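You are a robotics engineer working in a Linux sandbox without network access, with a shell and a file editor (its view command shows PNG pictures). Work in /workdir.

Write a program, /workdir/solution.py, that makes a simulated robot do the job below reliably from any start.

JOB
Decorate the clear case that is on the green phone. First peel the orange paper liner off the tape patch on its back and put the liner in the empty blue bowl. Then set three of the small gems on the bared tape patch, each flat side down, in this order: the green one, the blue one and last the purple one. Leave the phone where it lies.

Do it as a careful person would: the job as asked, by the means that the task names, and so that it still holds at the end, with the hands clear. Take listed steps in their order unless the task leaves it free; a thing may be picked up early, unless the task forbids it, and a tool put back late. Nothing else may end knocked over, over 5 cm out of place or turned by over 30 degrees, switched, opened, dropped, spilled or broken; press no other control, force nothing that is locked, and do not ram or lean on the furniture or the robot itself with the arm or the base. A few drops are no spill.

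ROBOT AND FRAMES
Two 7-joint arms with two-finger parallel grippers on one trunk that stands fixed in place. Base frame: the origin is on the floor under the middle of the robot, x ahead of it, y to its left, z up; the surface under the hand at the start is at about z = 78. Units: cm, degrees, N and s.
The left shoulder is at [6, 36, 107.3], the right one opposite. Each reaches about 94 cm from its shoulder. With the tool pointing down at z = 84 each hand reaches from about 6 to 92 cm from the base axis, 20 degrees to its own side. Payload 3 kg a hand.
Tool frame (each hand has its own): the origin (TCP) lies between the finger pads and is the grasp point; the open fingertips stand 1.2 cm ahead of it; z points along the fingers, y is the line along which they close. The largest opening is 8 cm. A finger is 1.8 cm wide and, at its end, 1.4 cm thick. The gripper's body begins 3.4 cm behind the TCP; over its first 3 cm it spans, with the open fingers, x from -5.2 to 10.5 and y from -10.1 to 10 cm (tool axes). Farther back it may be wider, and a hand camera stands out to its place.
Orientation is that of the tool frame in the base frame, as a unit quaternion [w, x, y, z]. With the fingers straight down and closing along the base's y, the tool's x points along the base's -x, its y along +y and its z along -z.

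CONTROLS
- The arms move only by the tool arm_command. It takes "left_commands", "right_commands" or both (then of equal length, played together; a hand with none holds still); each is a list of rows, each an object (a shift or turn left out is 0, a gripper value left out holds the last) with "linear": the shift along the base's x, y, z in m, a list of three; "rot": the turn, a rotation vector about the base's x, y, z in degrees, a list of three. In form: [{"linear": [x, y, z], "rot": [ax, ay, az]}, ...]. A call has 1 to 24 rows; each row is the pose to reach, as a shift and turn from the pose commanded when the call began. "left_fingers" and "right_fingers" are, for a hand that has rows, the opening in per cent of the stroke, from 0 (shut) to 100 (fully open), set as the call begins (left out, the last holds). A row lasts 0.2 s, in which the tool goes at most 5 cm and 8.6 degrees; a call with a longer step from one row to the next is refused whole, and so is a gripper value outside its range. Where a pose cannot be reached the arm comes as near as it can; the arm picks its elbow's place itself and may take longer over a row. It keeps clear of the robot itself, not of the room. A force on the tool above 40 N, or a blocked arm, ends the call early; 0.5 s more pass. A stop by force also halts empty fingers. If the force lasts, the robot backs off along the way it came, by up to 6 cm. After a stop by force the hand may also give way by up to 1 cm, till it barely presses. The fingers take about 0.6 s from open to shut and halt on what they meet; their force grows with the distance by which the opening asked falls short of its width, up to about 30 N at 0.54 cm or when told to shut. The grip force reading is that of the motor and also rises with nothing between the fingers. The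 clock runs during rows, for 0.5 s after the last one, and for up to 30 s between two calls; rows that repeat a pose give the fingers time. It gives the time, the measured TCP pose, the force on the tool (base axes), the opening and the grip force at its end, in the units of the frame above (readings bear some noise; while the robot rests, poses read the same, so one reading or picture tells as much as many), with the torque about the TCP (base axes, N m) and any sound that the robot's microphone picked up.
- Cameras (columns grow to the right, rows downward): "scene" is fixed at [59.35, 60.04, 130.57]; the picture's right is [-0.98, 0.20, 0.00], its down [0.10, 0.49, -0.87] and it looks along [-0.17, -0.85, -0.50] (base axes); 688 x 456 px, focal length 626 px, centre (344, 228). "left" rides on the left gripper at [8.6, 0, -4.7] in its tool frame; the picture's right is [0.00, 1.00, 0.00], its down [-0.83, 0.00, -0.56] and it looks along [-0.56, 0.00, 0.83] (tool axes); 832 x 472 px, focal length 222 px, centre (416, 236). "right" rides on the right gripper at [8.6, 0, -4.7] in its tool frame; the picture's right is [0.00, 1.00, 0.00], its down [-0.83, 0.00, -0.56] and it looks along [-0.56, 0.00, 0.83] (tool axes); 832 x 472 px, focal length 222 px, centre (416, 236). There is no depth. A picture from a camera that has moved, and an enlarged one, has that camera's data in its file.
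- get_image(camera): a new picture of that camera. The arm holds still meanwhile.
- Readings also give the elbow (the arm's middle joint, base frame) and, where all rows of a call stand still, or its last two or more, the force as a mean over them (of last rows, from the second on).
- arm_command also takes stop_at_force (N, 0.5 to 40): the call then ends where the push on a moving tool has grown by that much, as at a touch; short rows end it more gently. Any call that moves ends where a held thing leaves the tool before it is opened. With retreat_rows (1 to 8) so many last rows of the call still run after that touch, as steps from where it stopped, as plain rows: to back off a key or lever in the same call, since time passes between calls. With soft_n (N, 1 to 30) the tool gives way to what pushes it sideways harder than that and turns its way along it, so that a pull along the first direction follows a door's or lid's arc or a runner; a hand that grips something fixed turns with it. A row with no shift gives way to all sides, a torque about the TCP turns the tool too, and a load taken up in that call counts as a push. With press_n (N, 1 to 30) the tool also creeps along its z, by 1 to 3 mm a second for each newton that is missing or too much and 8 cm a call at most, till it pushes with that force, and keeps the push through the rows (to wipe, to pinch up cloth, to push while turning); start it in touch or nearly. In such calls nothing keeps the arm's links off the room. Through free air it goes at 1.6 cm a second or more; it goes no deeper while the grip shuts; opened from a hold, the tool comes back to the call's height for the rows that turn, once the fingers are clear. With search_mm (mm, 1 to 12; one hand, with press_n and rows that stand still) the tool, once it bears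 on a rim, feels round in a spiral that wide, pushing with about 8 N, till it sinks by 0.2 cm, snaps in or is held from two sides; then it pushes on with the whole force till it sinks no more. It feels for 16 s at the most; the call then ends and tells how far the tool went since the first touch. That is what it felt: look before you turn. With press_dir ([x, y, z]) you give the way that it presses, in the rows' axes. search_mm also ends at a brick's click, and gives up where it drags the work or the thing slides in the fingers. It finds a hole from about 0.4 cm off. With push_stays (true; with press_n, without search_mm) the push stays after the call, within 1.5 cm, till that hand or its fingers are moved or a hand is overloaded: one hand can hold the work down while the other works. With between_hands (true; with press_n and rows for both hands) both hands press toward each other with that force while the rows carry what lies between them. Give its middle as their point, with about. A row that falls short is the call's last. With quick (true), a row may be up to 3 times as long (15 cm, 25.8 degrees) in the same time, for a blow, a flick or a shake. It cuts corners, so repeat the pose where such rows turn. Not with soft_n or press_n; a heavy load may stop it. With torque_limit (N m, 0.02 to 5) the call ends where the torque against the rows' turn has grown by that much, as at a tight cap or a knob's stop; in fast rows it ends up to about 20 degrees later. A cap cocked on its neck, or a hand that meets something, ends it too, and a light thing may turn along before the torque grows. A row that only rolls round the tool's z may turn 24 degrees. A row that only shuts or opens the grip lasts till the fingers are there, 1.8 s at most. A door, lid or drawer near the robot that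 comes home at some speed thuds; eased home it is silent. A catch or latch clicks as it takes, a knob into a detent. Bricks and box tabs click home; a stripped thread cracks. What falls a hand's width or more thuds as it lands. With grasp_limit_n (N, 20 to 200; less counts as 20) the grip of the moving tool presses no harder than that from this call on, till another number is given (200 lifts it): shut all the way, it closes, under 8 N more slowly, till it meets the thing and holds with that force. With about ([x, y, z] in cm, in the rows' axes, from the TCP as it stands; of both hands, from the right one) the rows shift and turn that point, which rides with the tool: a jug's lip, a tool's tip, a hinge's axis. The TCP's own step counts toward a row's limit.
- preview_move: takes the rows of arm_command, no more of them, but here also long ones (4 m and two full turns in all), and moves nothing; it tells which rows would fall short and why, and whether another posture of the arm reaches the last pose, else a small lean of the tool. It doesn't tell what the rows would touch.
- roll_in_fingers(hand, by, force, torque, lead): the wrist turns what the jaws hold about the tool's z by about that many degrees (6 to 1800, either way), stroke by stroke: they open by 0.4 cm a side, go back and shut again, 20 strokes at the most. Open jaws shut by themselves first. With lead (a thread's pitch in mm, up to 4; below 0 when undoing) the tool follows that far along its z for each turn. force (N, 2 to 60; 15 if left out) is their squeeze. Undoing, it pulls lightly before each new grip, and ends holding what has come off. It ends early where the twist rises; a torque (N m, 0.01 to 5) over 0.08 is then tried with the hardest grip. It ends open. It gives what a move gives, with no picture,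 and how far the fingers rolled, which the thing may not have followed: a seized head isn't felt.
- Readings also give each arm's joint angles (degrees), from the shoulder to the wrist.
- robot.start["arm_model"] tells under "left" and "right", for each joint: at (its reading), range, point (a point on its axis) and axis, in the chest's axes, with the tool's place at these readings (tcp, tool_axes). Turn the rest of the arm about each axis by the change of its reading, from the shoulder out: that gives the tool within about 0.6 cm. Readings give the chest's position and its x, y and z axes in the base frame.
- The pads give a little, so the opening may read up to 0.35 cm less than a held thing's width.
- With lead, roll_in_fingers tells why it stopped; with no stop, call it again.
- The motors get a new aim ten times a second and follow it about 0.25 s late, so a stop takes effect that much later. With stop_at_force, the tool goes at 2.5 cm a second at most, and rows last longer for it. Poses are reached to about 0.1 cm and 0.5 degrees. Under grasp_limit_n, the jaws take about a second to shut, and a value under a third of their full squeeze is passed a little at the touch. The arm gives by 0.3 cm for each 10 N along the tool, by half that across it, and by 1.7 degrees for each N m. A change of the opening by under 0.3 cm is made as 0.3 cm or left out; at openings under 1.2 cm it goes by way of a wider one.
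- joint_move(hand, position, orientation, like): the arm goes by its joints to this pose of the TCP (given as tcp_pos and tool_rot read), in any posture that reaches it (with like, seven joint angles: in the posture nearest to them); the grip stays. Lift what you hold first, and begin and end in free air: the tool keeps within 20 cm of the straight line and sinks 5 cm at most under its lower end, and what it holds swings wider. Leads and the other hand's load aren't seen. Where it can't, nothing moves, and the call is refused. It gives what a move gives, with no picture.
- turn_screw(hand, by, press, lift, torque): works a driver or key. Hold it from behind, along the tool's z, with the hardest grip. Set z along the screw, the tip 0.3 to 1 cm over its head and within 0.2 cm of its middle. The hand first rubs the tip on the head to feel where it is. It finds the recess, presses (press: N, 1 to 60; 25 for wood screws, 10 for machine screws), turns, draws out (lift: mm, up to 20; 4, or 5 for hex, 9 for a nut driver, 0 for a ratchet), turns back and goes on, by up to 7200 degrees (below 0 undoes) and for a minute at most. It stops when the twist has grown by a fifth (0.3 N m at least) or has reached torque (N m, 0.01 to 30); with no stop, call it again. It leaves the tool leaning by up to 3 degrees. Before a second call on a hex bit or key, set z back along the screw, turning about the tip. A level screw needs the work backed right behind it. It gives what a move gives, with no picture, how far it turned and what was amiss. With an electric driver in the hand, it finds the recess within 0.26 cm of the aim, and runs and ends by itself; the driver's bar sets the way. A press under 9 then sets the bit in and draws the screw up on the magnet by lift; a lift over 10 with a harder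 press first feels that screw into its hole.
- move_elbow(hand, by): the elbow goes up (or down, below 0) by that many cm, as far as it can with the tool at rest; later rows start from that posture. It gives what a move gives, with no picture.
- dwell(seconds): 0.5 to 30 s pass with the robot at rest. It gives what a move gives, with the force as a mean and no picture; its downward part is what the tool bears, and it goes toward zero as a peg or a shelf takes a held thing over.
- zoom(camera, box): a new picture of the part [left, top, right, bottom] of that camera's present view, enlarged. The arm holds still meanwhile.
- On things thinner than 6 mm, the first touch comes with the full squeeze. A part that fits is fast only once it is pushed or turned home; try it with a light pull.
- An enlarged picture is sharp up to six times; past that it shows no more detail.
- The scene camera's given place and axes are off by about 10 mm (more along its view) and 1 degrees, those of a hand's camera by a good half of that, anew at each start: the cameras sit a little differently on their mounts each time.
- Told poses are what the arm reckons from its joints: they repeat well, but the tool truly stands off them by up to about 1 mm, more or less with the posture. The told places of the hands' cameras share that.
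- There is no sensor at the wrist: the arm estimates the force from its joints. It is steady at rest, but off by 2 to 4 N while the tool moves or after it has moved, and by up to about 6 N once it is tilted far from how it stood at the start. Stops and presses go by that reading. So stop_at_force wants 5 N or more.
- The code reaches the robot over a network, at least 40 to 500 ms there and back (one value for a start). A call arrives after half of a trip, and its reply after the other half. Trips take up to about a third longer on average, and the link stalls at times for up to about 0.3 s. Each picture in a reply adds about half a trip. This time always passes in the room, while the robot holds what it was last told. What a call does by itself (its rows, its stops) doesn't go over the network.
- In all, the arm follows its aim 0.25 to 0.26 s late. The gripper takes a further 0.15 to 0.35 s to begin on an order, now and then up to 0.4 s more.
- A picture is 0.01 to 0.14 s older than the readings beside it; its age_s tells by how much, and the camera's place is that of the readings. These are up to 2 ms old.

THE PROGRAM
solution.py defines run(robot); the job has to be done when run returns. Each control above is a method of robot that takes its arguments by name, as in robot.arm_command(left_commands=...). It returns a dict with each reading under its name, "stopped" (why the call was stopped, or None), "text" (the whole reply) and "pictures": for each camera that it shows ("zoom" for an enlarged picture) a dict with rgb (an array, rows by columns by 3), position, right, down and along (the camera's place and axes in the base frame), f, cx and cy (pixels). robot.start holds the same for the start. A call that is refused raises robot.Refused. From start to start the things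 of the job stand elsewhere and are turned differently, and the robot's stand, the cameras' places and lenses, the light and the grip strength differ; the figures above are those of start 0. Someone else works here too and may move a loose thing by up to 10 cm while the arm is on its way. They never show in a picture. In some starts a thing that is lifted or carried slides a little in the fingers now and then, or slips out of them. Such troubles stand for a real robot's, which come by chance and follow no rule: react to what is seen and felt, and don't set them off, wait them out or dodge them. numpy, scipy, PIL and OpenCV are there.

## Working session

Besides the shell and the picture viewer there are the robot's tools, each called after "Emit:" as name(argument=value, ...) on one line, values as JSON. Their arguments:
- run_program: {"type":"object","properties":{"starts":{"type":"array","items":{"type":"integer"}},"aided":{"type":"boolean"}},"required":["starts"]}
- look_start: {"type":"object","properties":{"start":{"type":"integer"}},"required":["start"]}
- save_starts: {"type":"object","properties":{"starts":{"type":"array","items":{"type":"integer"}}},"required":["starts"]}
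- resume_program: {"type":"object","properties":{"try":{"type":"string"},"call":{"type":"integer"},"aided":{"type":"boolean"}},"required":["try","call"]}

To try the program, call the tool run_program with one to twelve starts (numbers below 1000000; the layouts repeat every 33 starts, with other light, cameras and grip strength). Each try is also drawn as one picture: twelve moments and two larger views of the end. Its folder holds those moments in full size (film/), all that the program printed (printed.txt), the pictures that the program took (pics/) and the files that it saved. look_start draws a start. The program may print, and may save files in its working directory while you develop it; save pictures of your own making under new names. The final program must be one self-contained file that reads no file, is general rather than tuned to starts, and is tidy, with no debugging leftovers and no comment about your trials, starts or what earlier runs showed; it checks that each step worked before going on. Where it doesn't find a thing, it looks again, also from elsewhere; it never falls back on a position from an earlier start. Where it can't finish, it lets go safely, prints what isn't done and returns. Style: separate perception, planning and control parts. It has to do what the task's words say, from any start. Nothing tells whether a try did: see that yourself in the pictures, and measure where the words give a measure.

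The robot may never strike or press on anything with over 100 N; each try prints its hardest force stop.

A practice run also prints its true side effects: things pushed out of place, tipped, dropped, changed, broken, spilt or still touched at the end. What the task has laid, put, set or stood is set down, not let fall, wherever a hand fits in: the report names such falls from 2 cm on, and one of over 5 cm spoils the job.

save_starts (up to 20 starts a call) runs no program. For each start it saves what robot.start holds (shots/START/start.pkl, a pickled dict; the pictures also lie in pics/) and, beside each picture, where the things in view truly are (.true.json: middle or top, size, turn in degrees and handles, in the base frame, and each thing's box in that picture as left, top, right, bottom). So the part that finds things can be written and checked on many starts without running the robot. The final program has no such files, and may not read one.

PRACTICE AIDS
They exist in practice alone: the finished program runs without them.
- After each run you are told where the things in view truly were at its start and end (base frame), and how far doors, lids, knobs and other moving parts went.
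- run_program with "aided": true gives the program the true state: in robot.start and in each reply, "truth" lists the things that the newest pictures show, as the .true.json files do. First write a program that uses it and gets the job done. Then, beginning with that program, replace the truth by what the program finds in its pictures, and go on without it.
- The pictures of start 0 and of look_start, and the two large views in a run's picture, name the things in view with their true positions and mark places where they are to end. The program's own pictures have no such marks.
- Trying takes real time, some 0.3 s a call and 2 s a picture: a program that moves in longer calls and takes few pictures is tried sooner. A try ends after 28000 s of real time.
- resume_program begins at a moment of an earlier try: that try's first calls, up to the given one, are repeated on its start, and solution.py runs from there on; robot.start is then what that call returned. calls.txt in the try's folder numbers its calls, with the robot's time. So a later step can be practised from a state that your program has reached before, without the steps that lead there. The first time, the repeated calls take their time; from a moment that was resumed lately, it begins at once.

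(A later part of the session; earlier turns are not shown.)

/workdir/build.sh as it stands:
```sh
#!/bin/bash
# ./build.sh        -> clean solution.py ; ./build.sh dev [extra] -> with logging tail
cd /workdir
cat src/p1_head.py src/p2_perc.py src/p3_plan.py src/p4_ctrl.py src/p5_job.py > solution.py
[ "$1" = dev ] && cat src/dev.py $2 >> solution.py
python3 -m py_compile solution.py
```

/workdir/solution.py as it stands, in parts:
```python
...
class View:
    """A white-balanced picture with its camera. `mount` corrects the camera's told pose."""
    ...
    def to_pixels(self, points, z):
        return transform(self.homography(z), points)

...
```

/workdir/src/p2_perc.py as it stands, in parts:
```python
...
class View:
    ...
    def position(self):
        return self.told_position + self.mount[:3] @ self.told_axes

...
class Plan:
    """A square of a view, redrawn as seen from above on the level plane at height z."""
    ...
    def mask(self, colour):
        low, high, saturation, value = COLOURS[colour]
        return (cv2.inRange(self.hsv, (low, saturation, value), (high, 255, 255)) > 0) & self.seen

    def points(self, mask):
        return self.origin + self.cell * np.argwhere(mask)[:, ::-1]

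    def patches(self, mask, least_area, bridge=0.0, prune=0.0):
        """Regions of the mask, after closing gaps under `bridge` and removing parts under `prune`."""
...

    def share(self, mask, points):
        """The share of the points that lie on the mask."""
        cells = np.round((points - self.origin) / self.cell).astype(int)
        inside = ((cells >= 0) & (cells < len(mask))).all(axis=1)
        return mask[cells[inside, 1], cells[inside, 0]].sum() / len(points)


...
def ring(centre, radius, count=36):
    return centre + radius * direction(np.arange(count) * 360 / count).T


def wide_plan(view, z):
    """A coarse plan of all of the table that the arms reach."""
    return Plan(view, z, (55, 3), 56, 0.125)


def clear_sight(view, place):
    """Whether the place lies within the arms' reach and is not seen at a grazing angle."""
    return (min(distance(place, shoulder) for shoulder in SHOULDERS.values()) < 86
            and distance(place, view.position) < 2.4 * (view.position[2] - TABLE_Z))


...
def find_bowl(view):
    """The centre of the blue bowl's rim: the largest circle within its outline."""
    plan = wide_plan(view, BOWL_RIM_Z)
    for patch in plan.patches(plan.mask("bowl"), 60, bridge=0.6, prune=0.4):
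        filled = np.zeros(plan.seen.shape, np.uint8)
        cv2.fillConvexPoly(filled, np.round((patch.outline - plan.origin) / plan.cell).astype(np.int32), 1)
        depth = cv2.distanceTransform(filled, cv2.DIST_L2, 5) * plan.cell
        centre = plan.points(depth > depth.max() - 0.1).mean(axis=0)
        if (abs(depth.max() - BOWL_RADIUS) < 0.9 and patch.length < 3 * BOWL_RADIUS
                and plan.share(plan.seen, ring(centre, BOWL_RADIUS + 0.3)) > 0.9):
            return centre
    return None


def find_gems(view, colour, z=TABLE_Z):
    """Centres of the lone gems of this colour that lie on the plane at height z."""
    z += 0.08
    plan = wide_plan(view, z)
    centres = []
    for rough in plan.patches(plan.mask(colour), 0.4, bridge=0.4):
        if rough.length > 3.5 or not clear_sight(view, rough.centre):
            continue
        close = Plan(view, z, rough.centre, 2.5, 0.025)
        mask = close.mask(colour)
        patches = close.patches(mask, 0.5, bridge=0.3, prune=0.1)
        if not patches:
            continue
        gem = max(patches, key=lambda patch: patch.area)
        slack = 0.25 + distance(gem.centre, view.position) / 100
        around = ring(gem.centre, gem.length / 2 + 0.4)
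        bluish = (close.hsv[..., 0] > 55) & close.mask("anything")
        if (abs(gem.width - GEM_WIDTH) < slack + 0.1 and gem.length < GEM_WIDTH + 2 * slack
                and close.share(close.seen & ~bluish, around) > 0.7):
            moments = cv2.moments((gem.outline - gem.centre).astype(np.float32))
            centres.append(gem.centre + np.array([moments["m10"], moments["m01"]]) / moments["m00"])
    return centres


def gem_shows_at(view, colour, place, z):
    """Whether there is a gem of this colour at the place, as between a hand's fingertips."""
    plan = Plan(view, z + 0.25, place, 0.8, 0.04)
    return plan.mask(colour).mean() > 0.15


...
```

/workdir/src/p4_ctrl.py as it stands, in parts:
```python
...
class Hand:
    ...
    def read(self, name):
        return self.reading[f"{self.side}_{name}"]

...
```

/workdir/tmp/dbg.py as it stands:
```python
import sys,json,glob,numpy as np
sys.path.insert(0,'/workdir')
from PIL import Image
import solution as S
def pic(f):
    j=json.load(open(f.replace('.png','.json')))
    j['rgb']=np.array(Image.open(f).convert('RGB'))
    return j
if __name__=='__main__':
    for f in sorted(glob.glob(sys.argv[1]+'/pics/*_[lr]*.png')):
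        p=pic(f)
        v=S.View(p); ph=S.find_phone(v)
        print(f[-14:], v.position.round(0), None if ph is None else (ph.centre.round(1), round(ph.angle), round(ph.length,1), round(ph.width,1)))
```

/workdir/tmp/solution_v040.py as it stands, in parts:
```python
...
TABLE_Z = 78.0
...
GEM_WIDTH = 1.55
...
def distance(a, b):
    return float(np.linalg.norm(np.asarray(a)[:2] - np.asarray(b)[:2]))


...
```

Emit:
run_program(starts=[1,2,3], aided=true)

```text
start 1: the program crashed; ended at 0 s after 0 calls; force stops 0; side effects: none; picture: runs/047_start1/film.png
truly, at the start (base frame, cm): orange tape liner middle [63.6, 9.9, 79.0], its own corners [[58.2, 12.1, 79.0], [58.5, 7.0, 79.0], [69.0, 7.8, 79.0], [68.6, 12.9, 79.0]], 100% lying open; soaking bowl middle [37.6, -10.4, 81.0], turned -60.0 degrees; flat-back gem middle [73.8, -0.1, 78.2], turned -170.0 degrees; taped case back top [63.7, 10.0, 79.0], turned -86.0 degrees; flat-back gem middle [36.6, 27.0, 78.2], turned -145.0 degrees; flat-back gem middle [30.3, 18.0, 78.2], turned -92.0 degrees; denim phone case middle [67.0, -23.5, 78.9], turned -89.0 degrees; yellow backdrop board middle [66.5, -28.5, 78.2], turned -91.0 degrees; denim pocket middle [62.2, -36.2, 78.6], its own corners [[58.0, -32.6, 78.5], [57.3, -38.6, 78.5], [62.2, -39.8, 78.8], [63.1, -32.6, 78.7]], 77% lying open; spoon middle [55.5, 46.0, 78.9], turned -82.0 degrees; brass jeans button middle [72.0, -36.5, 78.6], turned -90.0 degrees; water bead pouch middle [64.7, 21.4, 78.6]; white phone case middle [87.5, -28.5, 78.5], turned -3.0 degrees; flat-back gem middle [88.5, -12.3, 78.6], turned -90.0 degrees; flat-back gem middle [87.1, -8.2, 78.6], turned -39.0 degrees; bead bowl middle [69.0, 46.0,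 80.8], turned -90.0 degrees
truly, at the end (base frame, cm): orange tape liner middle [63.6, 9.9, 79.0], its own corners [[58.2, 12.1, 79.0], [58.5, 7.0, 79.0], [69.0, 7.8, 79.0], [68.6, 12.9, 79.0]], 100% lying open; soaking bowl middle [37.6, -10.4, 81.0], turned -60.0 degrees; flat-back gem middle [73.8, -0.1, 78.2], turned -170.0 degrees; taped case back top [63.7, 10.0, 79.0], turned -86.0 degrees; flat-back gem middle [36.6, 27.0, 78.2], turned -145.0 degrees; flat-back gem middle [30.3, 18.0, 78.2], turned -92.0 degrees; denim phone case middle [67.0, -23.5, 78.9], turned -89.0 degrees; yellow backdrop board middle [66.5, -28.5, 78.2], turned -91.0 degrees; denim pocket middle [62.2, -36.2, 78.6], its own corners [[58.0, -32.6, 78.5], [57.3, -38.6, 78.5], [62.2, -39.8, 78.8], [63.1, -32.6, 78.7]], 77% lying open; spoon middle [55.5, 46.0, 78.9], turned -82.0 degrees; brass jeans button middle [72.0, -36.5, 78.6], turned -90.0 degrees; water bead pouch middle [64.7, 21.4, 78.6]; white phone case middle [87.5, -28.5, 78.5], turned -3.0 degrees; flat-back gem middle [88.5, -12.3, 78.6], turned -90.0 degrees; flat-back gem middle [87.1, -8.2, 78.6], turned -39.0 degrees; bead bowl middle [69.0, 46.0, 80.8], turned -90.0 degrees
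Traceback (most recent call last):
  File "solution.py", line 1143, in run
    for side in job.hands: job.persist(job.calibrate, side)
                           ~~~~~~~~~~~^^^^^^^^^^^^^^^^^^^^^
  File "solution.py", line 787, in persist
    return step(*arguments)
  File "solution.py", line 1102, in g
    LOG('>', name, [getattr(x, 'side', x) if not isinstance(x, Patch) else 'patch' for x in a])
    ~~~^^^^^^^^^^^^^^^^^^^^^^^^^^^^^^^^^^^^^^^^^^^^^^^^^^^^^^^^^^^^^^^^^^^^^^^^^^^^^^^^^^^^^^^^
  File "solution.py", line 1074, in LOG
    def LOG(*a): print(*a, file=_log, flush=True)
                 ~~~~~^^^^^^^^^^^^^^^^^^^^^^^^^^^
TypeError: run.<locals>.<lambda>() got an unexpected keyword argument 'file'

start 2: the program crashed; ended at 0 s after 0 calls; force stops 0; side effects: none; picture: runs/047_start2/film.png
truly, at the start (base frame, cm): orange tape liner middle [63.6, -0.1, 79.0], its own corners [[58.1, 2.1, 79.0], [58.5, -3.0, 79.0], [69.0, -2.2, 79.0], [68.6, 2.9, 79.0]], 100% lying open; soaking bowl middle [36.2, -4.7, 81.0], turned 3.0 degrees; flat-back gem middle [65.1, -13.8, 78.2], turned 76.0 degrees; taped case back top [63.7, 0.0, 79.0], turned -86.0 degrees; flat-back gem middle [50.4, 15.4, 78.2], turned -138.0 degrees; flat-back gem middle [34.4, 6.6, 78.2], turned 9.0 degrees; bead bowl middle [69.0, 36.0, 80.8], turned -90.0 degrees; spoon middle [55.5, 36.0, 78.9], turned -82.0 degrees; water bead pouch middle [64.7, 11.4, 78.6]; dry beads jar lid middle [86.0, 39.0, 83.0], turned -90.0 degrees; denim phone case middle [67.0, -33.5, 78.9], turned -89.0 degrees; charging pad middle [88.0, 23.5, 78.4], turned -90.0 degrees; dry beads jar middle [86.0, 39.0, 80.6], turned -90.0 degrees; clear phone case middle [64.9, 0.1, 78.5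], turned -86.0 degrees; phone middle [64.9, 0.1, 78.5], turned -86.0 degrees; yellow backdrop board middle [66.5, -38.5, 78.2], turned -91.0 degrees
truly, at the end (base frame, cm): orange tape liner middle [63.6, -0.1, 79.0], its own corners [[58.1, 2.1, 79.0], [58.5, -3.0, 79.0], [69.0, -2.2, 79.0], [68.6, 2.9, 79.0]], 100% lying open; soaking bowl middle [36.2, -4.7, 81.0], turned 3.0 degrees; flat-back gem middle [65.1, -13.8, 78.2], turned 76.0 degrees; taped case back top [63.7, 0.0, 79.0], turned -86.0 degrees; flat-back gem middle [50.4, 15.4, 78.2], turned -138.0 degrees; flat-back gem middle [34.4, 6.6, 78.2], turned 9.0 degrees; bead bowl middle [69.0, 36.0, 80.8], turned -90.0 degrees; spoon middle [55.5, 36.0, 78.9], turned -82.0 degrees; water bead pouch middle [64.7, 11.4, 78.6]; dry beads jar lid middle [86.0, 39.0, 83.0], turned -90.0 degrees; denim phone case middle [67.0, -33.5, 78.9], turned -89.0 degrees; charging pad middle [88.0, 23.5, 78.4], turned -90.0 degrees; dry beads jar middle [86.0, 39.0, 80.6], turned -90.0 degrees; clear phone case middle [64.9, 0.1, 78.5], turned -86.0 degrees; phone middle [64.9, 0.1, 78.5], turned -86.0 degrees; yellow backdrop board middle [66.5, -38.5, 78.2], turned -91.0 degrees
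Traceback (most recent call last):
  File "solution.py", line 1143, in run
    for side in job.hands: job.persist(job.calibrate, side)
                           ~~~~~~~~~~~^^^^^^^^^^^^^^^^^^^^^
  File "solution.py", line 787, in persist
    return step(*arguments)
  File "solution.py", line 1102, in g
    LOG('>', name, [getattr(x, 'side', x) if not isinstance(x, Patch) else 'patch' for x in a])
    ~~~^^^^^^^^^^^^^^^^^^^^^^^^^^^^^^^^^^^^^^^^^^^^^^^^^^^^^^^^^^^^^^^^^^^^^^^^^^^^^^^^^^^^^^^^
  File "solution.py", line 1074, in LOG
    def LOG(*a): print(*a, file=_log, flush=True)
                 ~~~~~^^^^^^^^^^^^^^^^^^^^^^^^^^^
TypeError: run.<locals>.<lambda>() got an unexpected keyword argument 'file'

start 3: the program crashed; ended at 0 s after 0 calls; force stops 0; side effects: none; picture: runs/047_start3/film.png
truly, at the start (base frame, cm): orange tape liner middle [63.6, 9.9, 79.0], its own corners [[58.1, 12.1, 79.0], [58.5, 7.0, 79.0], [69.0, 7.8, 79.0], [68.6, 12.9, 79.0]], 100% lying open; soaking bowl middle [40.5, -4.5, 81.0], turned -34.0 degrees; flat-back gem middle [63.5, 0.2, 78.2], turned -146.0 degrees; taped case back top [63.7, 10.0, 79.0], turned -86.0 degrees; flat-back gem middle [26.8, 23.1, 78.2], turned 15.0 degrees; flat-back gem middle [52.3, 12.9, 78.2], turned -2.0 degrees; spoon middle [55.5, 46.0, 78.9], turned -82.0 degrees; denim phone case middle [67.0, -23.5, 78.9], turned -89.0 degrees; water bead pouch middle [64.7, 21.4, 78.6]; yellow backdrop board middle [66.5, -28.5, 78.2], turned -91.0 degrees; denim pocket middle [62.2, -36.1, 78.6], its own corners [[58.0, -32.6, 78.5], [57.3, -38.6, 78.5], [62.2, -39.8, 78.8], [63.1, -32.6, 78.7]], 77% lying open; bead bowl middle [69.0, 46.0, 80.8], turned -90.0 degrees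; clear phone case middle [64.9, 10.1, 78.5], turned -86.0 degrees; phone middle [64.9, 10.1, 78.5], turned -86.0 degrees; brass jeans button middle [72.0, -36.5, 78.6], turned -90.0 degrees; flat-back gem middle [87.1, -8.1, 78.6], turned -39.0 degrees
truly, at the end (base frame, cm): orange tape liner middle [63.6, 9.9, 79.0], its own corners [[58.1, 12.1, 79.0], [58.5, 7.0, 79.0], [69.0, 7.8, 79.0], [68.6, 12.9, 79.0]], 100% lying open; soaking bowl middle [40.5, -4.5, 81.0], turned -34.0 degrees; flat-back gem middle [63.5, 0.2, 78.2], turned -146.0 degrees; taped case back top [63.7, 10.0, 79.0], turned -86.0 degrees; flat-back gem middle [26.8, 23.1, 78.2], turned 15.0 degrees; flat-back gem middle [52.3, 12.9, 78.2], turned -2.0 degrees; spoon middle [55.5, 46.0, 78.9], turned -82.0 degrees; denim phone case middle [67.0, -23.5, 78.9], turned -89.0 degrees; water bead pouch middle [64.7, 21.4, 78.6]; yellow backdrop board middle [66.5, -28.5, 78.2], turned -91.0 degrees; denim pocket middle [62.2, -36.1, 78.6], its own corners [[58.0, -32.6, 78.5], [57.3, -38.6, 78.5], [62.2, -39.8, 78.8], [63.1, -32.6, 78.7]], 77% lying open; bead bowl middle [69.0, 46.0, 80.8], turned -90.0 degrees; clear phone case middle [64.9, 10.1, 78.5], turned -86.0 degrees; phone middle [64.9, 10.1, 78.5], turned -86.0 degrees; brass jeans button middle [72.0, -36.5, 78.6], turned -90.0 degrees; flat-back gem middle [87.1, -8.1, 78.6], turned -39.0 degrees
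Traceback (most recent call last):
  File "solution.py", line 1143, in run
    for side in job.hands: job.persist(job.calibrate, side)
                           ~~~~~~~~~~~^^^^^^^^^^^^^^^^^^^^^
  File "solution.py", line 787, in persist
    return step(*arguments)
  File "solution.py", line 1102, in g
    LOG('>', name, [getattr(x, 'side', x) if not isinstance(x, Patch) else 'patch' for x in a])
    ~~~^^^^^^^^^^^^^^^^^^^^^^^^^^^^^^^^^^^^^^^^^^^^^^^^^^^^^^^^^^^^^^^^^^^^^^^^^^^^^^^^^^^^^^^^
  File "solution.py", line 1074, in LOG
    def LOG(*a): print(*a, file=_log, flush=True)
                 ~~~~~^^^^^^^^^^^^^^^^^^^^^^^^^^^
TypeError: run.<locals>.<lambda>() got an unexpected keyword argument 'file'
```

```bash
cd /workdir && sed -i '/import builtins; globals/d' tmp/e_turn.py && ./build.sh dev tmp/e_turn.py
```

```text
(no output)
```

Emit:
run_program(starts=[1,2,3], aided=true)

```text
start 1: the program ran to its end; ended at 325 s after 196 calls; force stops 0; side effects: gem tipped; gem was dropped, not set down; gem was dropped, not set down; picture: runs/048_start1/film.png
truly, at the start (base frame, cm): orange tape liner middle [63.6, 9.9, 79.0], its own corners [[58.2, 12.1, 79.0], [58.5, 7.0, 79.0], [69.0, 7.8, 79.0], [68.6, 12.9, 79.0]], 100% lying open; soaking bowl middle [37.6, -10.4, 81.0], turned -60.0 degrees; flat-back gem middle [73.8, -0.1, 78.2], turned -170.0 degrees; taped case back top [63.7, 10.0, 79.0], turned -86.0 degrees; flat-back gem middle [36.6, 27.0, 78.2], turned -145.0 degrees; flat-back gem middle [30.3, 18.0, 78.2], turned -92.0 degrees; denim phone case middle [67.0, -23.5, 78.9], turned -89.0 degrees; yellow backdrop board middle [66.5, -28.5, 78.2], turned -91.0 degrees; denim pocket middle [62.2, -36.2, 78.6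], its own corners [[58.0, -32.6, 78.5], [57.3, -38.6, 78.5], [62.2, -39.8, 78.8], [63.1, -32.6, 78.7]], 77% lying open; spoon middle [55.5, 46.0, 78.9], turned -82.0 degrees; brass jeans button middle [72.0, -36.5, 78.6], turned -90.0 degrees; water bead pouch middle [64.7, 21.4, 78.6]; white phone case middle [87.5, -28.5, 78.5], turned -3.0 degrees; flat-back gem middle [88.5, -12.3, 78.6], turned -90.0 degrees; flat-back gem middle [87.1, -8.2, 78.6], turned -39.0 degrees; bead bowl middle [69.0, 46.0, 80.8], turned -90.0 degrees
truly, at the end (base frame, cm): orange tape liner middle [63.6, 9.9, 79.0], its own corners [[58.2, 12.1, 79.0], [58.5, 7.0, 79.0], [69.0, 7.8, 79.0], [68.6, 12.9, 79.0]], 100% lying open; soaking bowl middle [37.6, -10.4, 81.0], turned -60.0 degrees; flat-back gem middle [68.7, -8.7, 78.2], turned -169.0 degrees; taped case back top [63.7, 10.0, 79.0], turned -86.0 degrees; flat-back gem middle [57.0, -18.1, 78.6], turned 9.0 degrees; flat-back gem middle [64.6, -14.2, 78.6], turned -118.0 degrees; denim phone case middle [67.0, -23.5, 78.9], turned -89.0 degrees; yellow backdrop board middle [66.5, -28.5, 78.2], turned -91.0 degrees; denim pocket middle [62.2, -36.2, 78.6], its own corners [[58.0, -32.6, 78.5], [57.3, -38.6, 78.5], [62.2, -39.8, 78.8], [63.1, -32.6, 78.7]], 77% lying open; flat-back gem middle [87.1, -8.2, 78.6], turned -39.0 degrees; brass jeans button middle [72.0, -36.5, 78.6], turned -90.0 degrees; clear phone case middle [64.9, 10.1, 78.5], turned -86.0 degrees; phone middle [64.9, 10.1, 78.5], turned -86.0 degrees; gem dish middle [88.5, -10.0, 78.7], turned -90.0 degrees; rubber roll middle [85.5, 1.5, 79.3], turned to 0.0 degrees (shut 0.0, open 360.0); white phone case middle [87.5, -28.5, 78.5], turned -3.0 degrees
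truly, parts that move: loaded glue stick slides from 0 (shut) to 46 (open) mm: 0 at the start, 0 to 0 on the way, 0 at the end; glue gun switch slides from 0 (shut) to 8 (open) mm: -0 at the start, -0 to -0 on the way, -0 at the end; rubber roll turns from 0 (shut) to 360 (open) degrees: 0 at the start, 0 to 0 on the way, 0 at the end; phone power key slides from 0 (shut) to 0 (open) mm: -0 at the start, -0 to -0 on the way, -0 at the end; phone volume up key slides from 0 (shut) to 0 (open) mm: -0 at the start, -0 to -0 on the way, -0 at the end; phone volume down key slides from 0 (shut) to 0 (open) mm: -0 at the start, -0 to -0 on the way, -0 at the end
green: TROUBLE the fingers missed the green gem
blue: drop180 180(miss)[180] TROUBLE the fingers came down on something beside the gem
purple: drop0 drop0 TROUBLE the fingers came down on something beside the gem
done

start 2: the program ran to its end; ended at 1017 s after 617 calls; force stops 0; side effects: gem tipped; gem tipped; gem was dropped, not set down; gem was dropped, not set down; gem was dropped, not set down; picture: runs/048_start2/film.png
truly, at the start (base frame, cm): orange tape liner middle [63.6, -0.1, 79.0], its own corners [[58.1, 2.1, 79.0], [58.5, -3.0, 79.0], [69.0, -2.2, 79.0], [68.6, 2.9, 79.0]], 100% lying open; soaking bowl middle [36.2, -4.7, 81.0], turned 3.0 degrees; flat-back gem middle [65.1, -13.8, 78.2], turned 76.0 degrees; taped case back top [63.7, 0.0, 79.0], turned -86.0 degrees; flat-back gem middle [50.4, 15.4, 78.2], turned -138.0 degrees; flat-back gem middle [34.4, 6.6, 78.2], turned 9.0 degrees; bead bowl middle [69.0, 36.0, 80.8], turned -90.0 degrees; spoon middle [55.5, 36.0, 78.9], turned -82.0 degrees; water bead pouch middle [64.7, 11.4, 78.6]; dry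 beads jar lid middle [86.0, 39.0, 83.0], turned -90.0 degrees; denim phone case middle [67.0, -33.5, 78.9], turned -89.0 degrees; charging pad middle [88.0, 23.5, 78.4], turned -90.0 degrees; dry beads jar middle [86.0, 39.0, 80.6], turned -90.0 degrees; clear phone case middle [64.9, 0.1, 78.5], turned -86.0 degrees; phone middle [64.9, 0.1, 78.5], turned -86.0 degrees; yellow backdrop board middle [66.5, -38.5, 78.2], turned -91.0 degrees
truly, at the end (base frame, cm): orange tape liner middle [63.6, -0.1, 79.0], its own corners [[58.1, 2.1, 79.0], [58.5, -3.0, 79.0], [69.0, -2.2, 79.0], [68.6, 2.9, 79.0]], 100% lying open; soaking bowl middle [36.2, -4.7, 81.0], turned 3.0 degrees; flat-back gem middle [58.1, -14.5, 78.2], turned 164.0 degrees; taped case back top [63.7, 0.0, 79.0], turned -86.0 degrees; flat-back gem middle [52.6, 26.6, 78.2], turned -14.0 degrees; flat-back gem middle [55.8, -17.7, 78.2], turned -18.0 degrees; denim phone case middle [67.0, -32.7, 78.9], turned -90.0 degrees; clear phone case middle [64.9, 0.1, 78.5], turned -86.0 degrees; phone middle [64.9, 0.1, 78.5], turned -86.0 degrees; yellow backdrop board middle [66.4, -37.6, 78.2], turned -92.0 degrees; denim pocket middle [61.8, -45.0, 78.6], its own corners [[57.8, -41.3, 78.5], [56.9, -47.4, 78.5], [61.7, -48.7, 78.8], [62.8, -41.5, 78.7]], 77% lying open; water bead pouch middle [64.7, 11.4, 78.6]; rubber roll middle [85.5, -8.5, 79.3], turned to 0.0 degrees (shut 0.0, open 360.0); flat-back gem middle [87.1, -18.1, 78.6], turned -39.0 degrees; brass jeans button middle [71.8, -45.9, 78.6], turned -91.0 degrees; gem dish middle [88.5, -20.0, 78.7], turned -90.0 degrees
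truly, parts that move: loaded glue stick slides from 0 (shut) to 46 (open) mm: 0 at the start, 0 to 0 on the way, 0 at the end; rubber roll turns from 0 (shut) to 360 (open) degrees: 0 at the start, 0 to 0 on the way, 0 at the end; phone power key slides from 0 (shut) to 0 (open) mm: -0 at the start, -0 to -0 on the way, -0 at the end; power key cover slides from 0 (shut) to 1 (open) mm: -0 at the start, -0 to -0 on the way, -0 at the end; glue gun switch slides from 0 (shut) to 8 (open) mm: -0 at the start, -0 to -0 on the way, -0 at the end; phone volume down key slides from 0 (shut) to 0 (open) mm: -0 at the start, -0 to -0 on the way, -0 at the end; phone volume up key slides from 0 (shut) to 0 (open) mm: -0 at the start, -0 to -0 on the way, -0 at the end; kitchen scale tare button slides from 0 (shut) to 2 (open) mm: -0 at the start, -0 to -0 on the way, -0 at the end
Trying again: the green gem is not where it was seen.
Trying again: the green gem is not where it was seen.
Trying again: the green gem is not where it was seen.
Trying again: the green gem is not where it was seen.
Trying again: the green gem is not where it was seen.
Trying again: the green gem is not where it was seen.
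Trying again: the green gem is not where it was seen.
Trying again: the green gem is not where it was seen.
Trying again: the green gem is not where it was seen.
green: drop180 180(miss) TROUBLE the green gem is not where it was seen
blue: drop0 drop0 drop180 180(hand 156)[180] 181 0
Trying again: the purple gem is not where it was seen.
Trying again: the purple gem is not where it was seen.
Trying again: the purple gem is not where it was seen.
purple: drop180 180(miss)[180] 180 180 180 180 180 180 180 TROUBLE the fingers came down on something beside the gem
done

start 3: the program ran to its end; ended at 779 s after 437 calls; force stops 1, the hardest at 40 N; side effects: gem was dropped, not set down; gem was dropped, not set down; picture: runs/048_start3/film.png
truly, at the start (base frame, cm): orange tape liner middle [63.6, 9.9, 79.0], its own corners [[58.1, 12.1, 79.0], [58.5, 7.0, 79.0], [69.0, 7.8, 79.0], [68.6, 12.9, 79.0]], 100% lying open; soaking bowl middle [40.5, -4.5, 81.0], turned -34.0 degrees; flat-back gem middle [63.5, 0.2, 78.2], turned -146.0 degrees; taped case back top [63.7, 10.0, 79.0], turned -86.0 degrees; flat-back gem middle [26.8, 23.1, 78.2], turned 15.0 degrees; flat-back gem middle [52.3, 12.9, 78.2], turned -2.0 degrees; spoon middle [55.5, 46.0, 78.9], turned -82.0 degrees; denim phone case middle [67.0, -23.5, 78.9], turned -89.0 degrees; water bead pouch middle [64.7, 21.4, 78.6]; yellow backdrop board middle [66.5, -28.5, 78.2], turned -91.0 degrees; denim pocket middle [62.2, -36.1, 78.6], its own corners [[58.0, -32.6, 78.5], [57.3, -38.6, 78.5], [62.2, -39.8, 78.8], [63.1, -32.6, 78.7]], 77% lying open; bead bowl middle [69.0, 46.0, 80.8], turned -90.0 degrees; clear phone case middle [64.9, 10.1, 78.5], turned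 -86.0 degrees; phone middle [64.9, 10.1, 78.5], turned -86.0 degrees; brass jeans button middle [72.0, -36.5, 78.6], turned -90.0 degrees; flat-back gem middle [87.1, -8.1, 78.6], turned -39.0 degrees
truly, at the end (base frame, cm): orange tape liner middle [63.6, 9.9, 79.0], its own corners [[58.1, 12.1, 79.0], [58.5, 7.0, 79.0], [69.0, 7.8, 79.0], [68.6, 12.9, 79.0]], 100% lying open; soaking bowl middle [40.5, -4.5, 81.0], turned -34.0 degrees; flat-back gem middle [61.1, 27.1, 78.2], turned 102.0 degrees; taped case back top [63.7, 10.0, 79.0], turned -86.0 degrees; flat-back gem middle [56.8, -15.6, 78.6], turned 54.0 degrees; flat-back gem middle [57.6, 27.8, 78.2], turned -117.0 degrees; water bead pouch middle [64.9, 21.2, 78.6]; spoon middle [55.5, 46.0, 78.9], turned -82.0 degrees; clear phone case middle [64.9, 10.1, 78.5], turned -86.0 degrees; phone middle [64.9, 10.1, 78.5], turned -86.0 degrees; bead bowl middle [69.0, 46.0, 80.8], turned -90.0 degrees; charging pad middle [88.0, 33.5, 78.4], turned -90.0 degrees; rubber hand roller middle [85.1, 7.9, 78.8], turned -86.0 degrees; glue gun plug middle [55.0, -69.2, 93.4], turned 180.0 degrees; dry beads jar lid middle [86.0, 49.0, 83.0], turned -90.0 degrees; dry beads jar middle [86.0, 49.0, 80.6], turned -90.0 degrees
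truly, parts that move: loaded glue stick slides from 0 (shut) to 46 (open) mm: 0 at the start, 0 to 0 on the way, 0 at the end; glue gun switch slides from 0 (shut) to 8 (open) mm: -0 at the start, -0 to -0 on the way, -0 at the end; rubber roll turns from 0 (shut) to 360 (open) degrees: 0 at the start, 0 to 0 on the way, 0 at the end; phone power key slides from 0 (shut) to 0 (open) mm: -0 at the start, -0 to -0 on the way, -0 at the end
green: drop180 180(hand 160)[180] 180 0
blue: drop0 TROUBLE the fingers came down on something beside the gem
purple: drop0 drop0 drop0 drop0 drop180 180(miss)[180] 0
done
```

```bash
cd /workdir && ./build.sh && cd tmp && cat > gd.py <<'E'
import sys,glob,pickle,numpy as np,cv2
sys.path.insert(0,'/workdir')
import solution as S
def load(pat):
    D=[]
    for f in sorted(glob.glob(pat)): 
        for d in pickle.load(open(f,'rb')): d['run']=f.split('/')[-2]; D.append(d)
    return D
if __name__=='__main__':
    D=load('../runs/04[68]_start*/data.pkl'); print(len(D))
    tiles=[]
    for d in sorted(D,key=lambda d:(d['kind'],d['tilt']>30,d['colour'])):
        v=S.View(d['pic'],d['mount']); u,w=v.to_pixels(d['place'],d['z']+0.2).astype(int)
        r=20 if d['kind']=='table' else 26
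        t=cv2.resize(v.rgb[w-r:w+r,u-r:u+r],(110,110),interpolation=cv2.INTER_CUBIC).copy()
        cv2.putText(t,f"{d['kind'][0]}{d['tilt']}",(2,12),0,0.45,(255,0,0),1); tiles.append(t)
    while len(tiles)%11: tiles.append(np.zeros_like(tiles[0]))
    cv2.imwrite('m.png',np.vstack([np.hstack(tiles[i:i+11]) for i in range(0,len(tiles),11)])[...,::-1])
E
python3 gd.py; grep -nE "^(GEM|TROUBLE in sight|> search)" ../runs/048_start2/log.txt | sed -n 1,26p | cut -c1-110
```

```text
54
31:> search ['bowl', <function Job.locate.<locals>.<lambda> at 0x7fd52566bba0>]
37:GEM green [ 64.99 -13.89] err fwd/side -0.13 -0.04 tilt 0
40:GEM green [ 65.01 -13.88] err fwd/side -0.11 -0.04 tilt 0
66:GEM green [ 57.17 -15.46] err fwd/side 0.04 -0.08 tilt 180
69:GEM green [ 57.24 -15.41] err fwd/side 0.13 -0.06 tilt 180
72:GEM green [ 57.15 -15.45] err fwd/side 0.03 -0.07 tilt 180
75:GEM green [ 57.22 -15.42] err fwd/side 0.1 -0.07 tilt 180
103:TROUBLE in sight_gem the green gem is not where it was seen
104:> search ['green gem', <function Job.locate.<locals>.<lambda> at 0x7fd52566a8e0>]
109:TROUBLE in sight_gem the green gem is not where it was seen
110:> search ['green gem', <function Job.locate.<locals>.<lambda> at 0x7fd52566a8e0>]
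115:TROUBLE in sight_gem the green gem is not where it was seen
116:> search ['green gem', <function Job.locate.<locals>.<lambda> at 0x7fd52566a8e0>]
121:TROUBLE in sight_gem the green gem is not where it was seen
122:> search ['green gem', <function Job.locate.<locals>.<lambda> at 0x7fd52566a8e0>]
127:TROUBLE in sight_gem the green gem is not where it was seen
128:> search ['green gem', <function Job.locate.<locals>.<lambda> at 0x7fd52566a8e0>]
133:TROUBLE in sight_gem the green gem is not where it was seen
134:> search ['green gem', <function Job.locate.<locals>.<lambda> at 0x7fd52566a8e0>]
139:TROUBLE in sight_gem the green gem is not where it was seen
140:> search ['green gem', <function Job.locate.<locals>.<lambda> at 0x7fd52566a8e0>]
145:TROUBLE in sight_gem the green gem is not where it was seen
146:> search ['green gem', <function Job.locate.<locals>.<lambda> at 0x7fd52566a8e0>]
151:TROUBLE in sight_gem the green gem is not where it was seen
152:> search ['green gem', <function Job.locate.<locals>.<lambda> at 0x7fd52566a8e0>]
157:TROUBLE in sight_gem the green gem is not where it was seen
```

View /workdir/tmp/m.png

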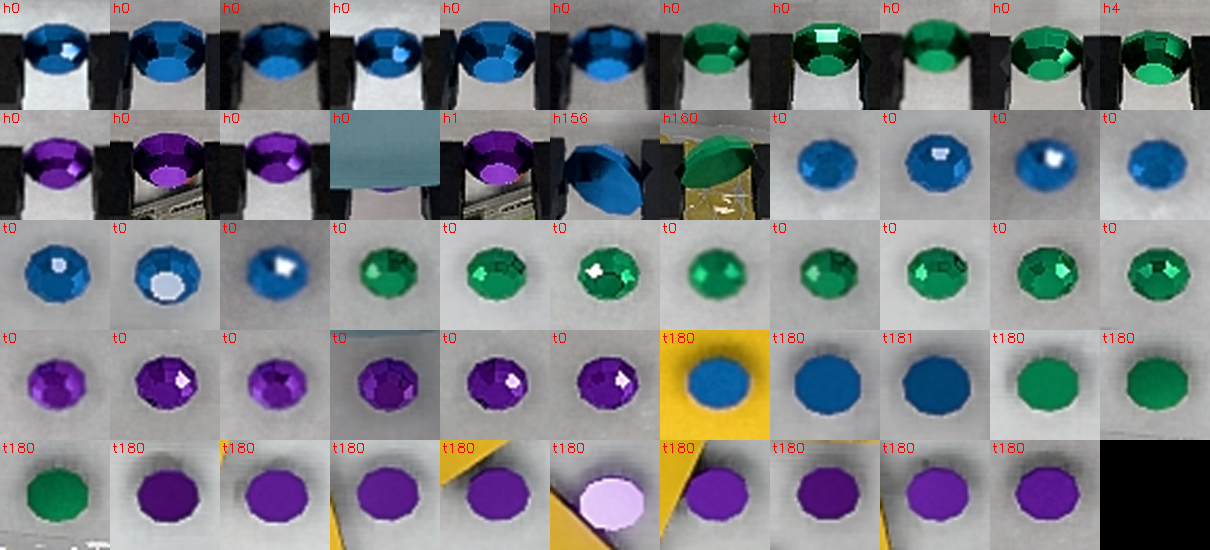

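```bash
cd /workdir/tmp && cat > gf.py <<'E'
from gd import *
def feats(view,colour,place,z):
    plan=S.Plan(view,z+0.3,place,1.4,0.025)
    ps=plan.patches(plan.mask(colour),0.5,bridge=0.3,prune=0.1)
    c=max(ps,key=lambda p:p.area).centre if ps else place
    g=cv2.GaussianBlur(plan.rgb.max(axis=2).astype(np.float32),(0,0),1.5)
    pts=plan.points(np.ones(g.shape,bool)); v=np.log(g.ravel()[np.linalg.norm(pts-c,axis=1)<0.55]+5)
    q=np.percentile(v,[5,95]); 
    plain=max((abs(v-m)<0.06).mean() for m in np.percentile(v,np.arange(5,100,5)))
    return round(q[1]-q[0],2), round(plain,2)
if __name__=='__main__':
    D=load('../runs/04[68]_start*/data.pkl'); R={}; tiles=[]
    for d in D:
        v=S.View(d['pic'],d['mount']); z=S.View(d['zoom'],d['mount'])
        R.setdefault((d['kind'],d['tilt']>30),[]).append(feats(v,d['colour'],d['place'],d['z'])+feats(z,d['colour'],d['place'],d['z']))
    for k,v in R.items():
        v=np.array(v); print(k,len(v))
        for i,n in enumerate(('range','plain','zrange','zplain')): print('  ',n,np.sort(v[:,i])[[0,1,-2,-1]])
    print(D[0]['zoom']['rgb'].shape,D[0]['zoom']['f'],D[0]['zoom']['cx'])
E
python3 gf.py; cd ..; grep -n "get_image\|zoom" runs/048_start2/calls.txt | sed -n 28,36p | cut -c1-50; ls runs/048_start2/pics/*.png | sed -n 26,40p | tr '\n' ' '
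```

```text
('table', False) 21
   range [0.32 0.39 1.09 1.09]
   plain [0.35 0.36 0.61 0.65]
   zrange [0.39 0.43 1.02 1.02]
   zplain [0.33 0.37 0.57 0.58]
('hand', False) 16
   range [0.08 1.66 2.9  2.92]
   plain [0.14 0.15 0.25 0.97]
   zrange [0.06 1.69 2.92 2.98]
   zplain [0.15 0.15 0.27 1.  ]
('table', True) 15
   range [0.02 0.02 0.24 0.61]
   plain [0.52 0.56 1.   1.  ]
   zrange [0.04 0.04 0.25 0.97]
   zplain [0.51 0.52 1.   1.  ]
('hand', True) 2
   range [0.54 1.76 0.54 1.76]
   plain [0.38 0.45 0.38 0.45]
   zrange [0.57 1.81 0.57 1.81]
   zplain [0.45 0.56 0.45 0.56]
(472, 832, 3) 1312.6 427.8
77:77 116.2 s get_image
80:80 118.4 s get_image
81:81 118.9 s get_image
82:82 119.3 s zoom
83:83 119.8 s get_image
102:102 155.4 s get_image
106:106 160.8 s get_image
109:109 168.1 s get_image
111:111 172.1 s get_image
runs/048_start2/pics/078_zoom.png runs/048_start2/pics/079_right.png runs/048_start2/pics/086_right.png runs/048_start2/pics/088_right.png runs/048_start2/pics/091_right.png runs/048_start2/pics/094_right.png runs/048_start2/pics/097_right.png runs/048_start2/pics/098_right.png runs/048_start2/pics/099_zoom.png runs/048_start2/pics/100_right.png runs/048_start2/pics/124_right.png runs/048_start2/pics/128_right.png runs/048_start2/pics/132_left.png runs/048_start2/pics/134_right.png runs/048_start2/pics/138_left.png 
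```

```bash
cd /workdir/tmp && cat > t1.py <<'E'
from gf import *
from dbg import pic
D=load('../runs/04[68]_start*/data.pkl'); tiles=[]
for d in D:
    if d['tilt']>30:
        v=S.View(d['pic'],d['mount']); f=feats(v,d['colour'],d['place'],d['z']); print(d['kind'],d['colour'],f,end='; ')
        if f[1]<0.9: tiles.append(S.Plan(v,d['z']+.3,d['place'],1.4,0.0125).rgb)
m=[d['mount'] for d in D if d['run']=='048_start2'][0]
for n in ('124_right','128_right','132_left','134_right'):
    v=S.View(pic(f'../runs/048_start2/pics/{n}.png'),m); p=S.Plan(v,78.3,(58.1,-14.5),1.4,0.0125); tiles.append(p.rgb)
    print(n,v.position.round(),S.find_gems(v,'green'),p.hsv[112,112])
h=min(len(t) for t in tiles); cv2.imwrite('m.png',cv2.resize(np.hstack([t[:h,:h] for t in tiles])[...,::-1],None,fx=.6,fy=.6))
E
python3 t1.py
```

```text
table blue (np.float64(0.03), np.float64(1.0)); table green (np.float64(0.02), np.float64(1.0)); table blue (np.float64(0.02), np.float64(1.0)); hand blue (np.float64(1.76), np.float64(0.38)); table blue (np.float64(0.03), np.float64(1.0)); table purple (np.float64(0.04), np.float64(1.0)); table purple (np.float64(0.02), np.float64(1.0)); table purple (np.float64(0.05), np.float64(1.0)); table purple (np.float64(0.04), np.float64(1.0)); table purple (np.float64(0.61), np.float64(0.74)); table purple (np.float64(0.02), np.float64(1.0)); table purple (np.float64(0.04), np.float64(1.0)); table purple (np.float64(0.04), np.float64(1.0)); table green (np.float64(0.23), np.float64(0.56)); hand green (np.float64(0.54), np.float64(0.45)); table green (np.float64(0.24), np.float64(0.52)); table purple (np.float64(0.03), np.float64(1.0)); 124_right [ 49. -19.  86.] [] [ 23   6 175]
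128_right [ 49. -19.  97.] [] [ 90   4 198]
132_left [ 24.  13. 109.] [array([ 57.2029467 , -16.91381989])] [ 30   5 167]
134_right [ 49. -20.  97.] [] [ 30   1 175]
```

View /workdir/tmp/m.png

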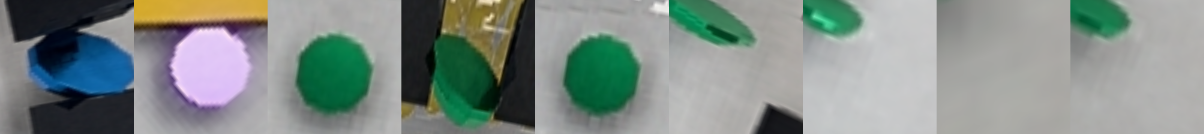

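```bash
cd /workdir && python3 - <<'E'
s=open('src/p2_perc.py').read()
s=s.replace('''    def share(self, mask, points):''','''    def depth(self, patch):
        """For each cell, how far it lies within the patch's outline."""
        filled = np.zeros(self.seen.shape, np.uint8)
        cv2.fillConvexPoly(filled, np.round((patch.outline - self.origin) / self.cell).astype(np.int32), 1)
        return cv2.distanceTransform(filled, cv2.DIST_L2, 5) * self.cell

    def share(self, mask, points):''')
s=s.replace('''        filled = np.zeros(plan.seen.shape, np.uint8)
        cv2.fillConvexPoly(filled, np.round((patch.outline - plan.origin) / plan.cell).astype(np.int32), 1)
        depth = cv2.distanceTransform(filled, cv2.DIST_L2, 5) * plan.cell
''','''        depth = plan.depth(patch)
''')
open('src/p2_perc.py','w').write(s)
E
./build.sh; cd tmp; cat tend.py | head -30; cat > gu.py <<'E'
from gd import *
from dbg import pic
import re
from multiprocessing import Pool
def feat(view,colour,place,z):
    plan=S.Plan(view,z+0.3,place,1.8,0.03)
    ps=plan.patches(plan.mask(colour),0.5,bridge=0.3,prune=0.1)
    if not ps: return None
    gem=max(ps,key=lambda p:p.area); inner=plan.depth(gem)>0.25
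    if inner.sum()<30: return (9,gem.length/gem.width)
    shade=np.log(cv2.GaussianBlur(plan.hsv[...,2].astype(np.float32),(0,0),2)[inner]+5)
    A=np.column_stack([plan.points(inner)-gem.centre,np.ones(len(shade))])
    return (float(np.std(shade-A@np.linalg.lstsq(A,shade,rcond=None)[0])),gem.length/gem.width)
def one(run):
    out=[]
    try: M=[np.array(m.split(),float) for m in re.findall(r'MOUNT \d \[(.*?)\]',open(run+'/log.txt').read())]
    except FileNotFoundError: M=[]
    for f in sorted(glob.glob(run+'/pics/*_[lr]*.png')):
        p=pic(f)
        if p['position'][2]>99.5 or f.endswith('000_left.png'): continue
        v=S.View(p,M[0 if 'left' in f else -1] if len(M)>1 else np.zeros(6))
        if p['position'][2]<88.5:
            ax=v.told_axes; tx=-0.83*ax[1]-0.56*ax[2]; tz=-0.56*ax[1]+0.83*ax[2]; tip=v.told_position-8.6*tx+5.95*tz
            if tip[2]>81.2: continue
            for c in S.GEM_ORDER:
                if S.gem_shows_at(v,c,tip[:2],tip[2]): out.append(('hand',c,f,feat(v,c,tip[:2],tip[2])))
        else:
            for c in S.GEM_ORDER:
                for g in S.find_gems(v,c):
                    d=np.linalg.norm(v.position-[*g,78])
                    if d<25: out.append(('near' if d<18 else 'mid',c,f,feat(v,c,g,78)))
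    return out
if __name__=='__main__':
    runs=[r for n in ('026','028','030','032','033','040') for r in glob.glob(f'../runs/{n}_start*')]
    R=[x for o in Pool(8).map(one,runs) for x in o if x[3]]
    for k in ('hand','near','mid'):
        L=sorted([x for x in R if x[0]==k],key=lambda x:x[3][0]); print(k,len(L))
        print('  low',[(round(x[3][0],3),x[1][0],x[2][8:19]+x[2].split('/')[-1][:3]) for x in L[:7]])
        print('  long',[(round(x[3][1],2),x[1][0],x[2][8:19]+x[2].split('/')[-1][:3]) for x in sorted(L,key=lambda x:-x[3][1])[:4]])
    print([(d['kind'][0],*np.round(feat(S.View(d['pic'],d['mount']),d['colour'],d['place'],d['z']),3).tolist()) for d in load('../runs/04[68]_start*/data.pkl') if d['tilt']>30])
E
python3 gu.py
```

```text
from dbg import *
import re,os
from dataclasses import replace
def cases(runs):
    for d in sorted(sum((glob.glob(f'/workdir/runs/{r}_start*') for r in runs),[])):
        L=open(d+'/log.txt').read().split('\n')
        M=[np.array(re.search(r'\[(.*)\]',l)[1].split(),float) for l in L if l.startswith('MOUNT')]
        if len(M)<2: continue
        PH=[l for l in L if l.startswith('PHONE')]
        c=np.array(eval(re.match(r'PHONE (\[[^]]*\])',PH[-1])[1])[:2]); a=float(re.match(r'PHONE \[[^]]*\] (\S+)',PH[-1])[1])+90
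        ph=S.Patch(None,100,c,15.2,7.5,a)
        for f in sorted(glob.glob(d+'/pics/*_[lr]*t.png')):
            j=json.load(open(f.replace('.png','.json')))
            yield d,f,j,ph,M[0 if 'left' in f[-9:] else 1]
if __name__=='__main__':
  for d,f,j,ph,m in cases(['030','032','033']):
    p=np.array(j['position'])
    if abs(p[2]-86.35)<0.3 and S.distance(p,ph.point(-4.2-8.6))<1.5:
        v=S.View(pic(f),m); r=S.find_phone_end(v,ph)
        if r is None or S.distance(r.centre,ph.centre)>0.5 or abs(r.angle-ph.angle)>3:
            plan=S.Plan(v,S.CASE_Z,ph.centre,13,0.05)
            P=plan.patches(plan.mask("leaf"), 2, bridge=0.3, prune=0.3)
            print(f[14:], r and (round(S.distance(r.centre,ph.centre),2),round(r.angle-ph.angle,1)), [(round(q.area),round(float(np.ptp(ph.local(q.outline)[:,1])),2)) for q in P])
hand 103
  low [(0.047, 'b', '040_start25207'), (0.052, 'p', '033_start19213'), (0.052, 'p', '033_start19217'), (0.053, 'p', '033_start19212'), (0.064, 'b', '030_start8/206'), (0.067, 'b', '033_start23202'), (0.069, 'b', '028_start6/311')]
  long [(2.16, 'p', '032_start5/199'), (2.09, 'p', '032_start13202'), (1.99, 'p', '032_start16211'), (1.97, 'p', '033_start18233')]
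near 245
  low [(0.059, 'b', '032_start15138'), (0.065, 'g', '026_start4/100'), (0.065, 'b', '033_start18141'), (0.067, 'b', '040_start29149'), (0.069, 'g', '032_start13107'), (0.07, 'b', '026_start1/128'), (0.07, 'p', '033_start18050')]
  long [(1.13, 'p', '032_start5/010'), (1.11, 'b', '033_start20049'), (1.1, 'g', '028_start27014'), (1.1, 'g', '026_start0/030')]
mid 768
  low [(0.023, 'p', '033_start19225'), (0.043, 'b', '032_start15135'), (0.059, 'b', '032_start5/208'), (0.059, 'g', '033_start22105'), (0.063, 'b', '028_start6/149'), (0.064, 'g', '028_start2/106'), (0.068, 'b', '032_start5/172')]
  long [(1.7, 'g', '033_start18212'), (1.6, 'g', '033_start22188'), (1.43, 'b', '032_start5/177'), (1.42, 'p', '040_start26149')]
[('t', 0.007, 1.0), ('t', 0.007, 1.094), ('t', 0.005, 1.039), ('h', 0.309, 1.744), ('t', 0.008, 1.02), ('t', 0.009, 1.098), ('t', 0.008, 1.057), ('t', 0.009, 1.077), ('t', 0.01, 1.068), ('t', 0.056, 1.851), ('t', 0.014, 1.096), ('t', 0.008, 1.038), ('t', 0.012, 1.094), ('t', 0.011, 1.057), ('h', 0.142, 1.672), ('t', 0.012, 1.106), ('t', 0.012, 1.094)]
```

```bash
cd /workdir && python3 - <<'E'
s=open('src/p2_perc.py').read()
old=s[s.index("def find_gems("):s.index("def gem_shows_at(")]
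new='''def gem_patch(plan, colour):
    patches = plan.patches(plan.mask(colour), 0.5, bridge=0.3, prune=0.1)
    return max(patches, key=lambda patch: patch.area, default=None)


def find_gems(view, colour, z=TABLE_Z):
    """Centres of the lone gems of this colour on the plane at height z; near ones may stand on edge."""
    z += 0.08
    plan = wide_plan(view, z)
    centres = []
    for rough in plan.patches(plan.mask(colour), 0.4, bridge=0.4):
        if rough.length > 3.5 or not clear_sight(view, rough.centre):
            continue
        close = Plan(view, z, rough.centre, 2.5, 0.025)
        gem = gem_patch(close, colour)
        if gem is None:
            continue
        away = distance(gem.centre, view.position)
        slack = 0.35 + away / 100
        least_width = 0.55 if away < 13 else GEM_WIDTH - slack
        around = ring(gem.centre, gem.length / 2 + 0.4)
        bluish = (close.hsv[..., 0] > 55) & close.mask("anything")
        if (least_width < gem.width < GEM_WIDTH + slack and -slack < gem.length - GEM_WIDTH < 2 * slack - 0.2
                and close.share(close.seen & ~bluish, around) > 0.7):
            moments = cv2.moments((gem.outline - gem.centre).astype(np.float32))
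            centres.append(gem.centre + np.array([moments["m10"], moments["m01"]]) / moments["m00"])
    return centres


def gem_is_upset(view, colour, place, z, held=False):
    """Whether a gem, seen from close by, stands on edge or shows its plain back instead of facets."""
    plan = Plan(view, z + 0.3, place, 1.8, 0.03)
    gem = gem_patch(plan, colour)
    if gem is None:
        return False
    inner = plan.depth(gem) > 0.25
    if gem.length > 1.45 * gem.width or not inner.any():
        return not held
    shade = np.log(cv2.GaussianBlur(plan.hsv[..., 2].astype(np.float32), (0, 0), 2)[inner] + 5)
    slopes = np.column_stack([plan.points(inner) - gem.centre, np.ones(len(shade))])
    unevenness = np.std(shade - slopes @ np.linalg.lstsq(slopes, shade, rcond=None)[0])
    return bool(unevenness < (0.1 if held else 0.03))


'''
s=s.replace(old,new); open('src/p2_perc.py','w').write(s)
E
./build.sh; cd tmp; cat > gu2.py <<'E'
from gu import *
import importlib.util
sp=importlib.util.spec_from_file_location('old','solution_v040.py'); O=importlib.util.module_from_spec(sp); sys.modules['old']=O; sp.loader.exec_module(O)
def one(run):
    out=[]
    try: M=[np.array(m.split(),float) for m in re.findall(r'MOUNT \d \[(.*?)\]',open(run+'/log.txt').read())]
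    except FileNotFoundError: M=[]
    for f in sorted(glob.glob(run+'/pics/*_[lr]*.png')):
        p=pic(f); v=S.View(p,M[0 if 'left' in f else -1] if len(M)>1 else np.zeros(6))
        for c in S.GEM_ORDER:
            a,b=S.find_gems(v,c),O.find_gems(v,c)
            for g in a:
                if not any(S.distance(g,h)<.1 for h in b): out.append(('new',c,f,g,S.Plan(v,78.1,g,2.5,0.05).rgb,v.position[2]))
            for g in b:
                if not any(S.distance(g,h)<.1 for h in a): out.append(('lost',c,f,g,S.Plan(v,78.1,g,2.5,0.05).rgb,v.position[2]))
    return out
if __name__=='__main__':
    runs=[r for n in ('026','028','030','032','033','040') for r in glob.glob(f'../runs/{n}_start*')]
    R=[x for o in Pool(8).map(one,runs) for x in o]; print(len(R),sum(x[0]=='lost' for x in R)); tiles=[]
    for x in R[:72]:
        t=x[4].copy(); cv2.putText(t,f"{x[0][0]}{x[1][0]} {x[5]:.0f}",(2,12),0,0.45,(255,0,0),1); tiles.append(t)
    while len(tiles)%12: tiles.append(np.zeros_like(tiles[0]))
    cv2.imwrite('m.png',np.vstack([np.hstack(tiles[i:i+12]) for i in range(0,len(tiles),12)])[...,::-1])
E
python3 gu2.py
```

```text
1 0
```

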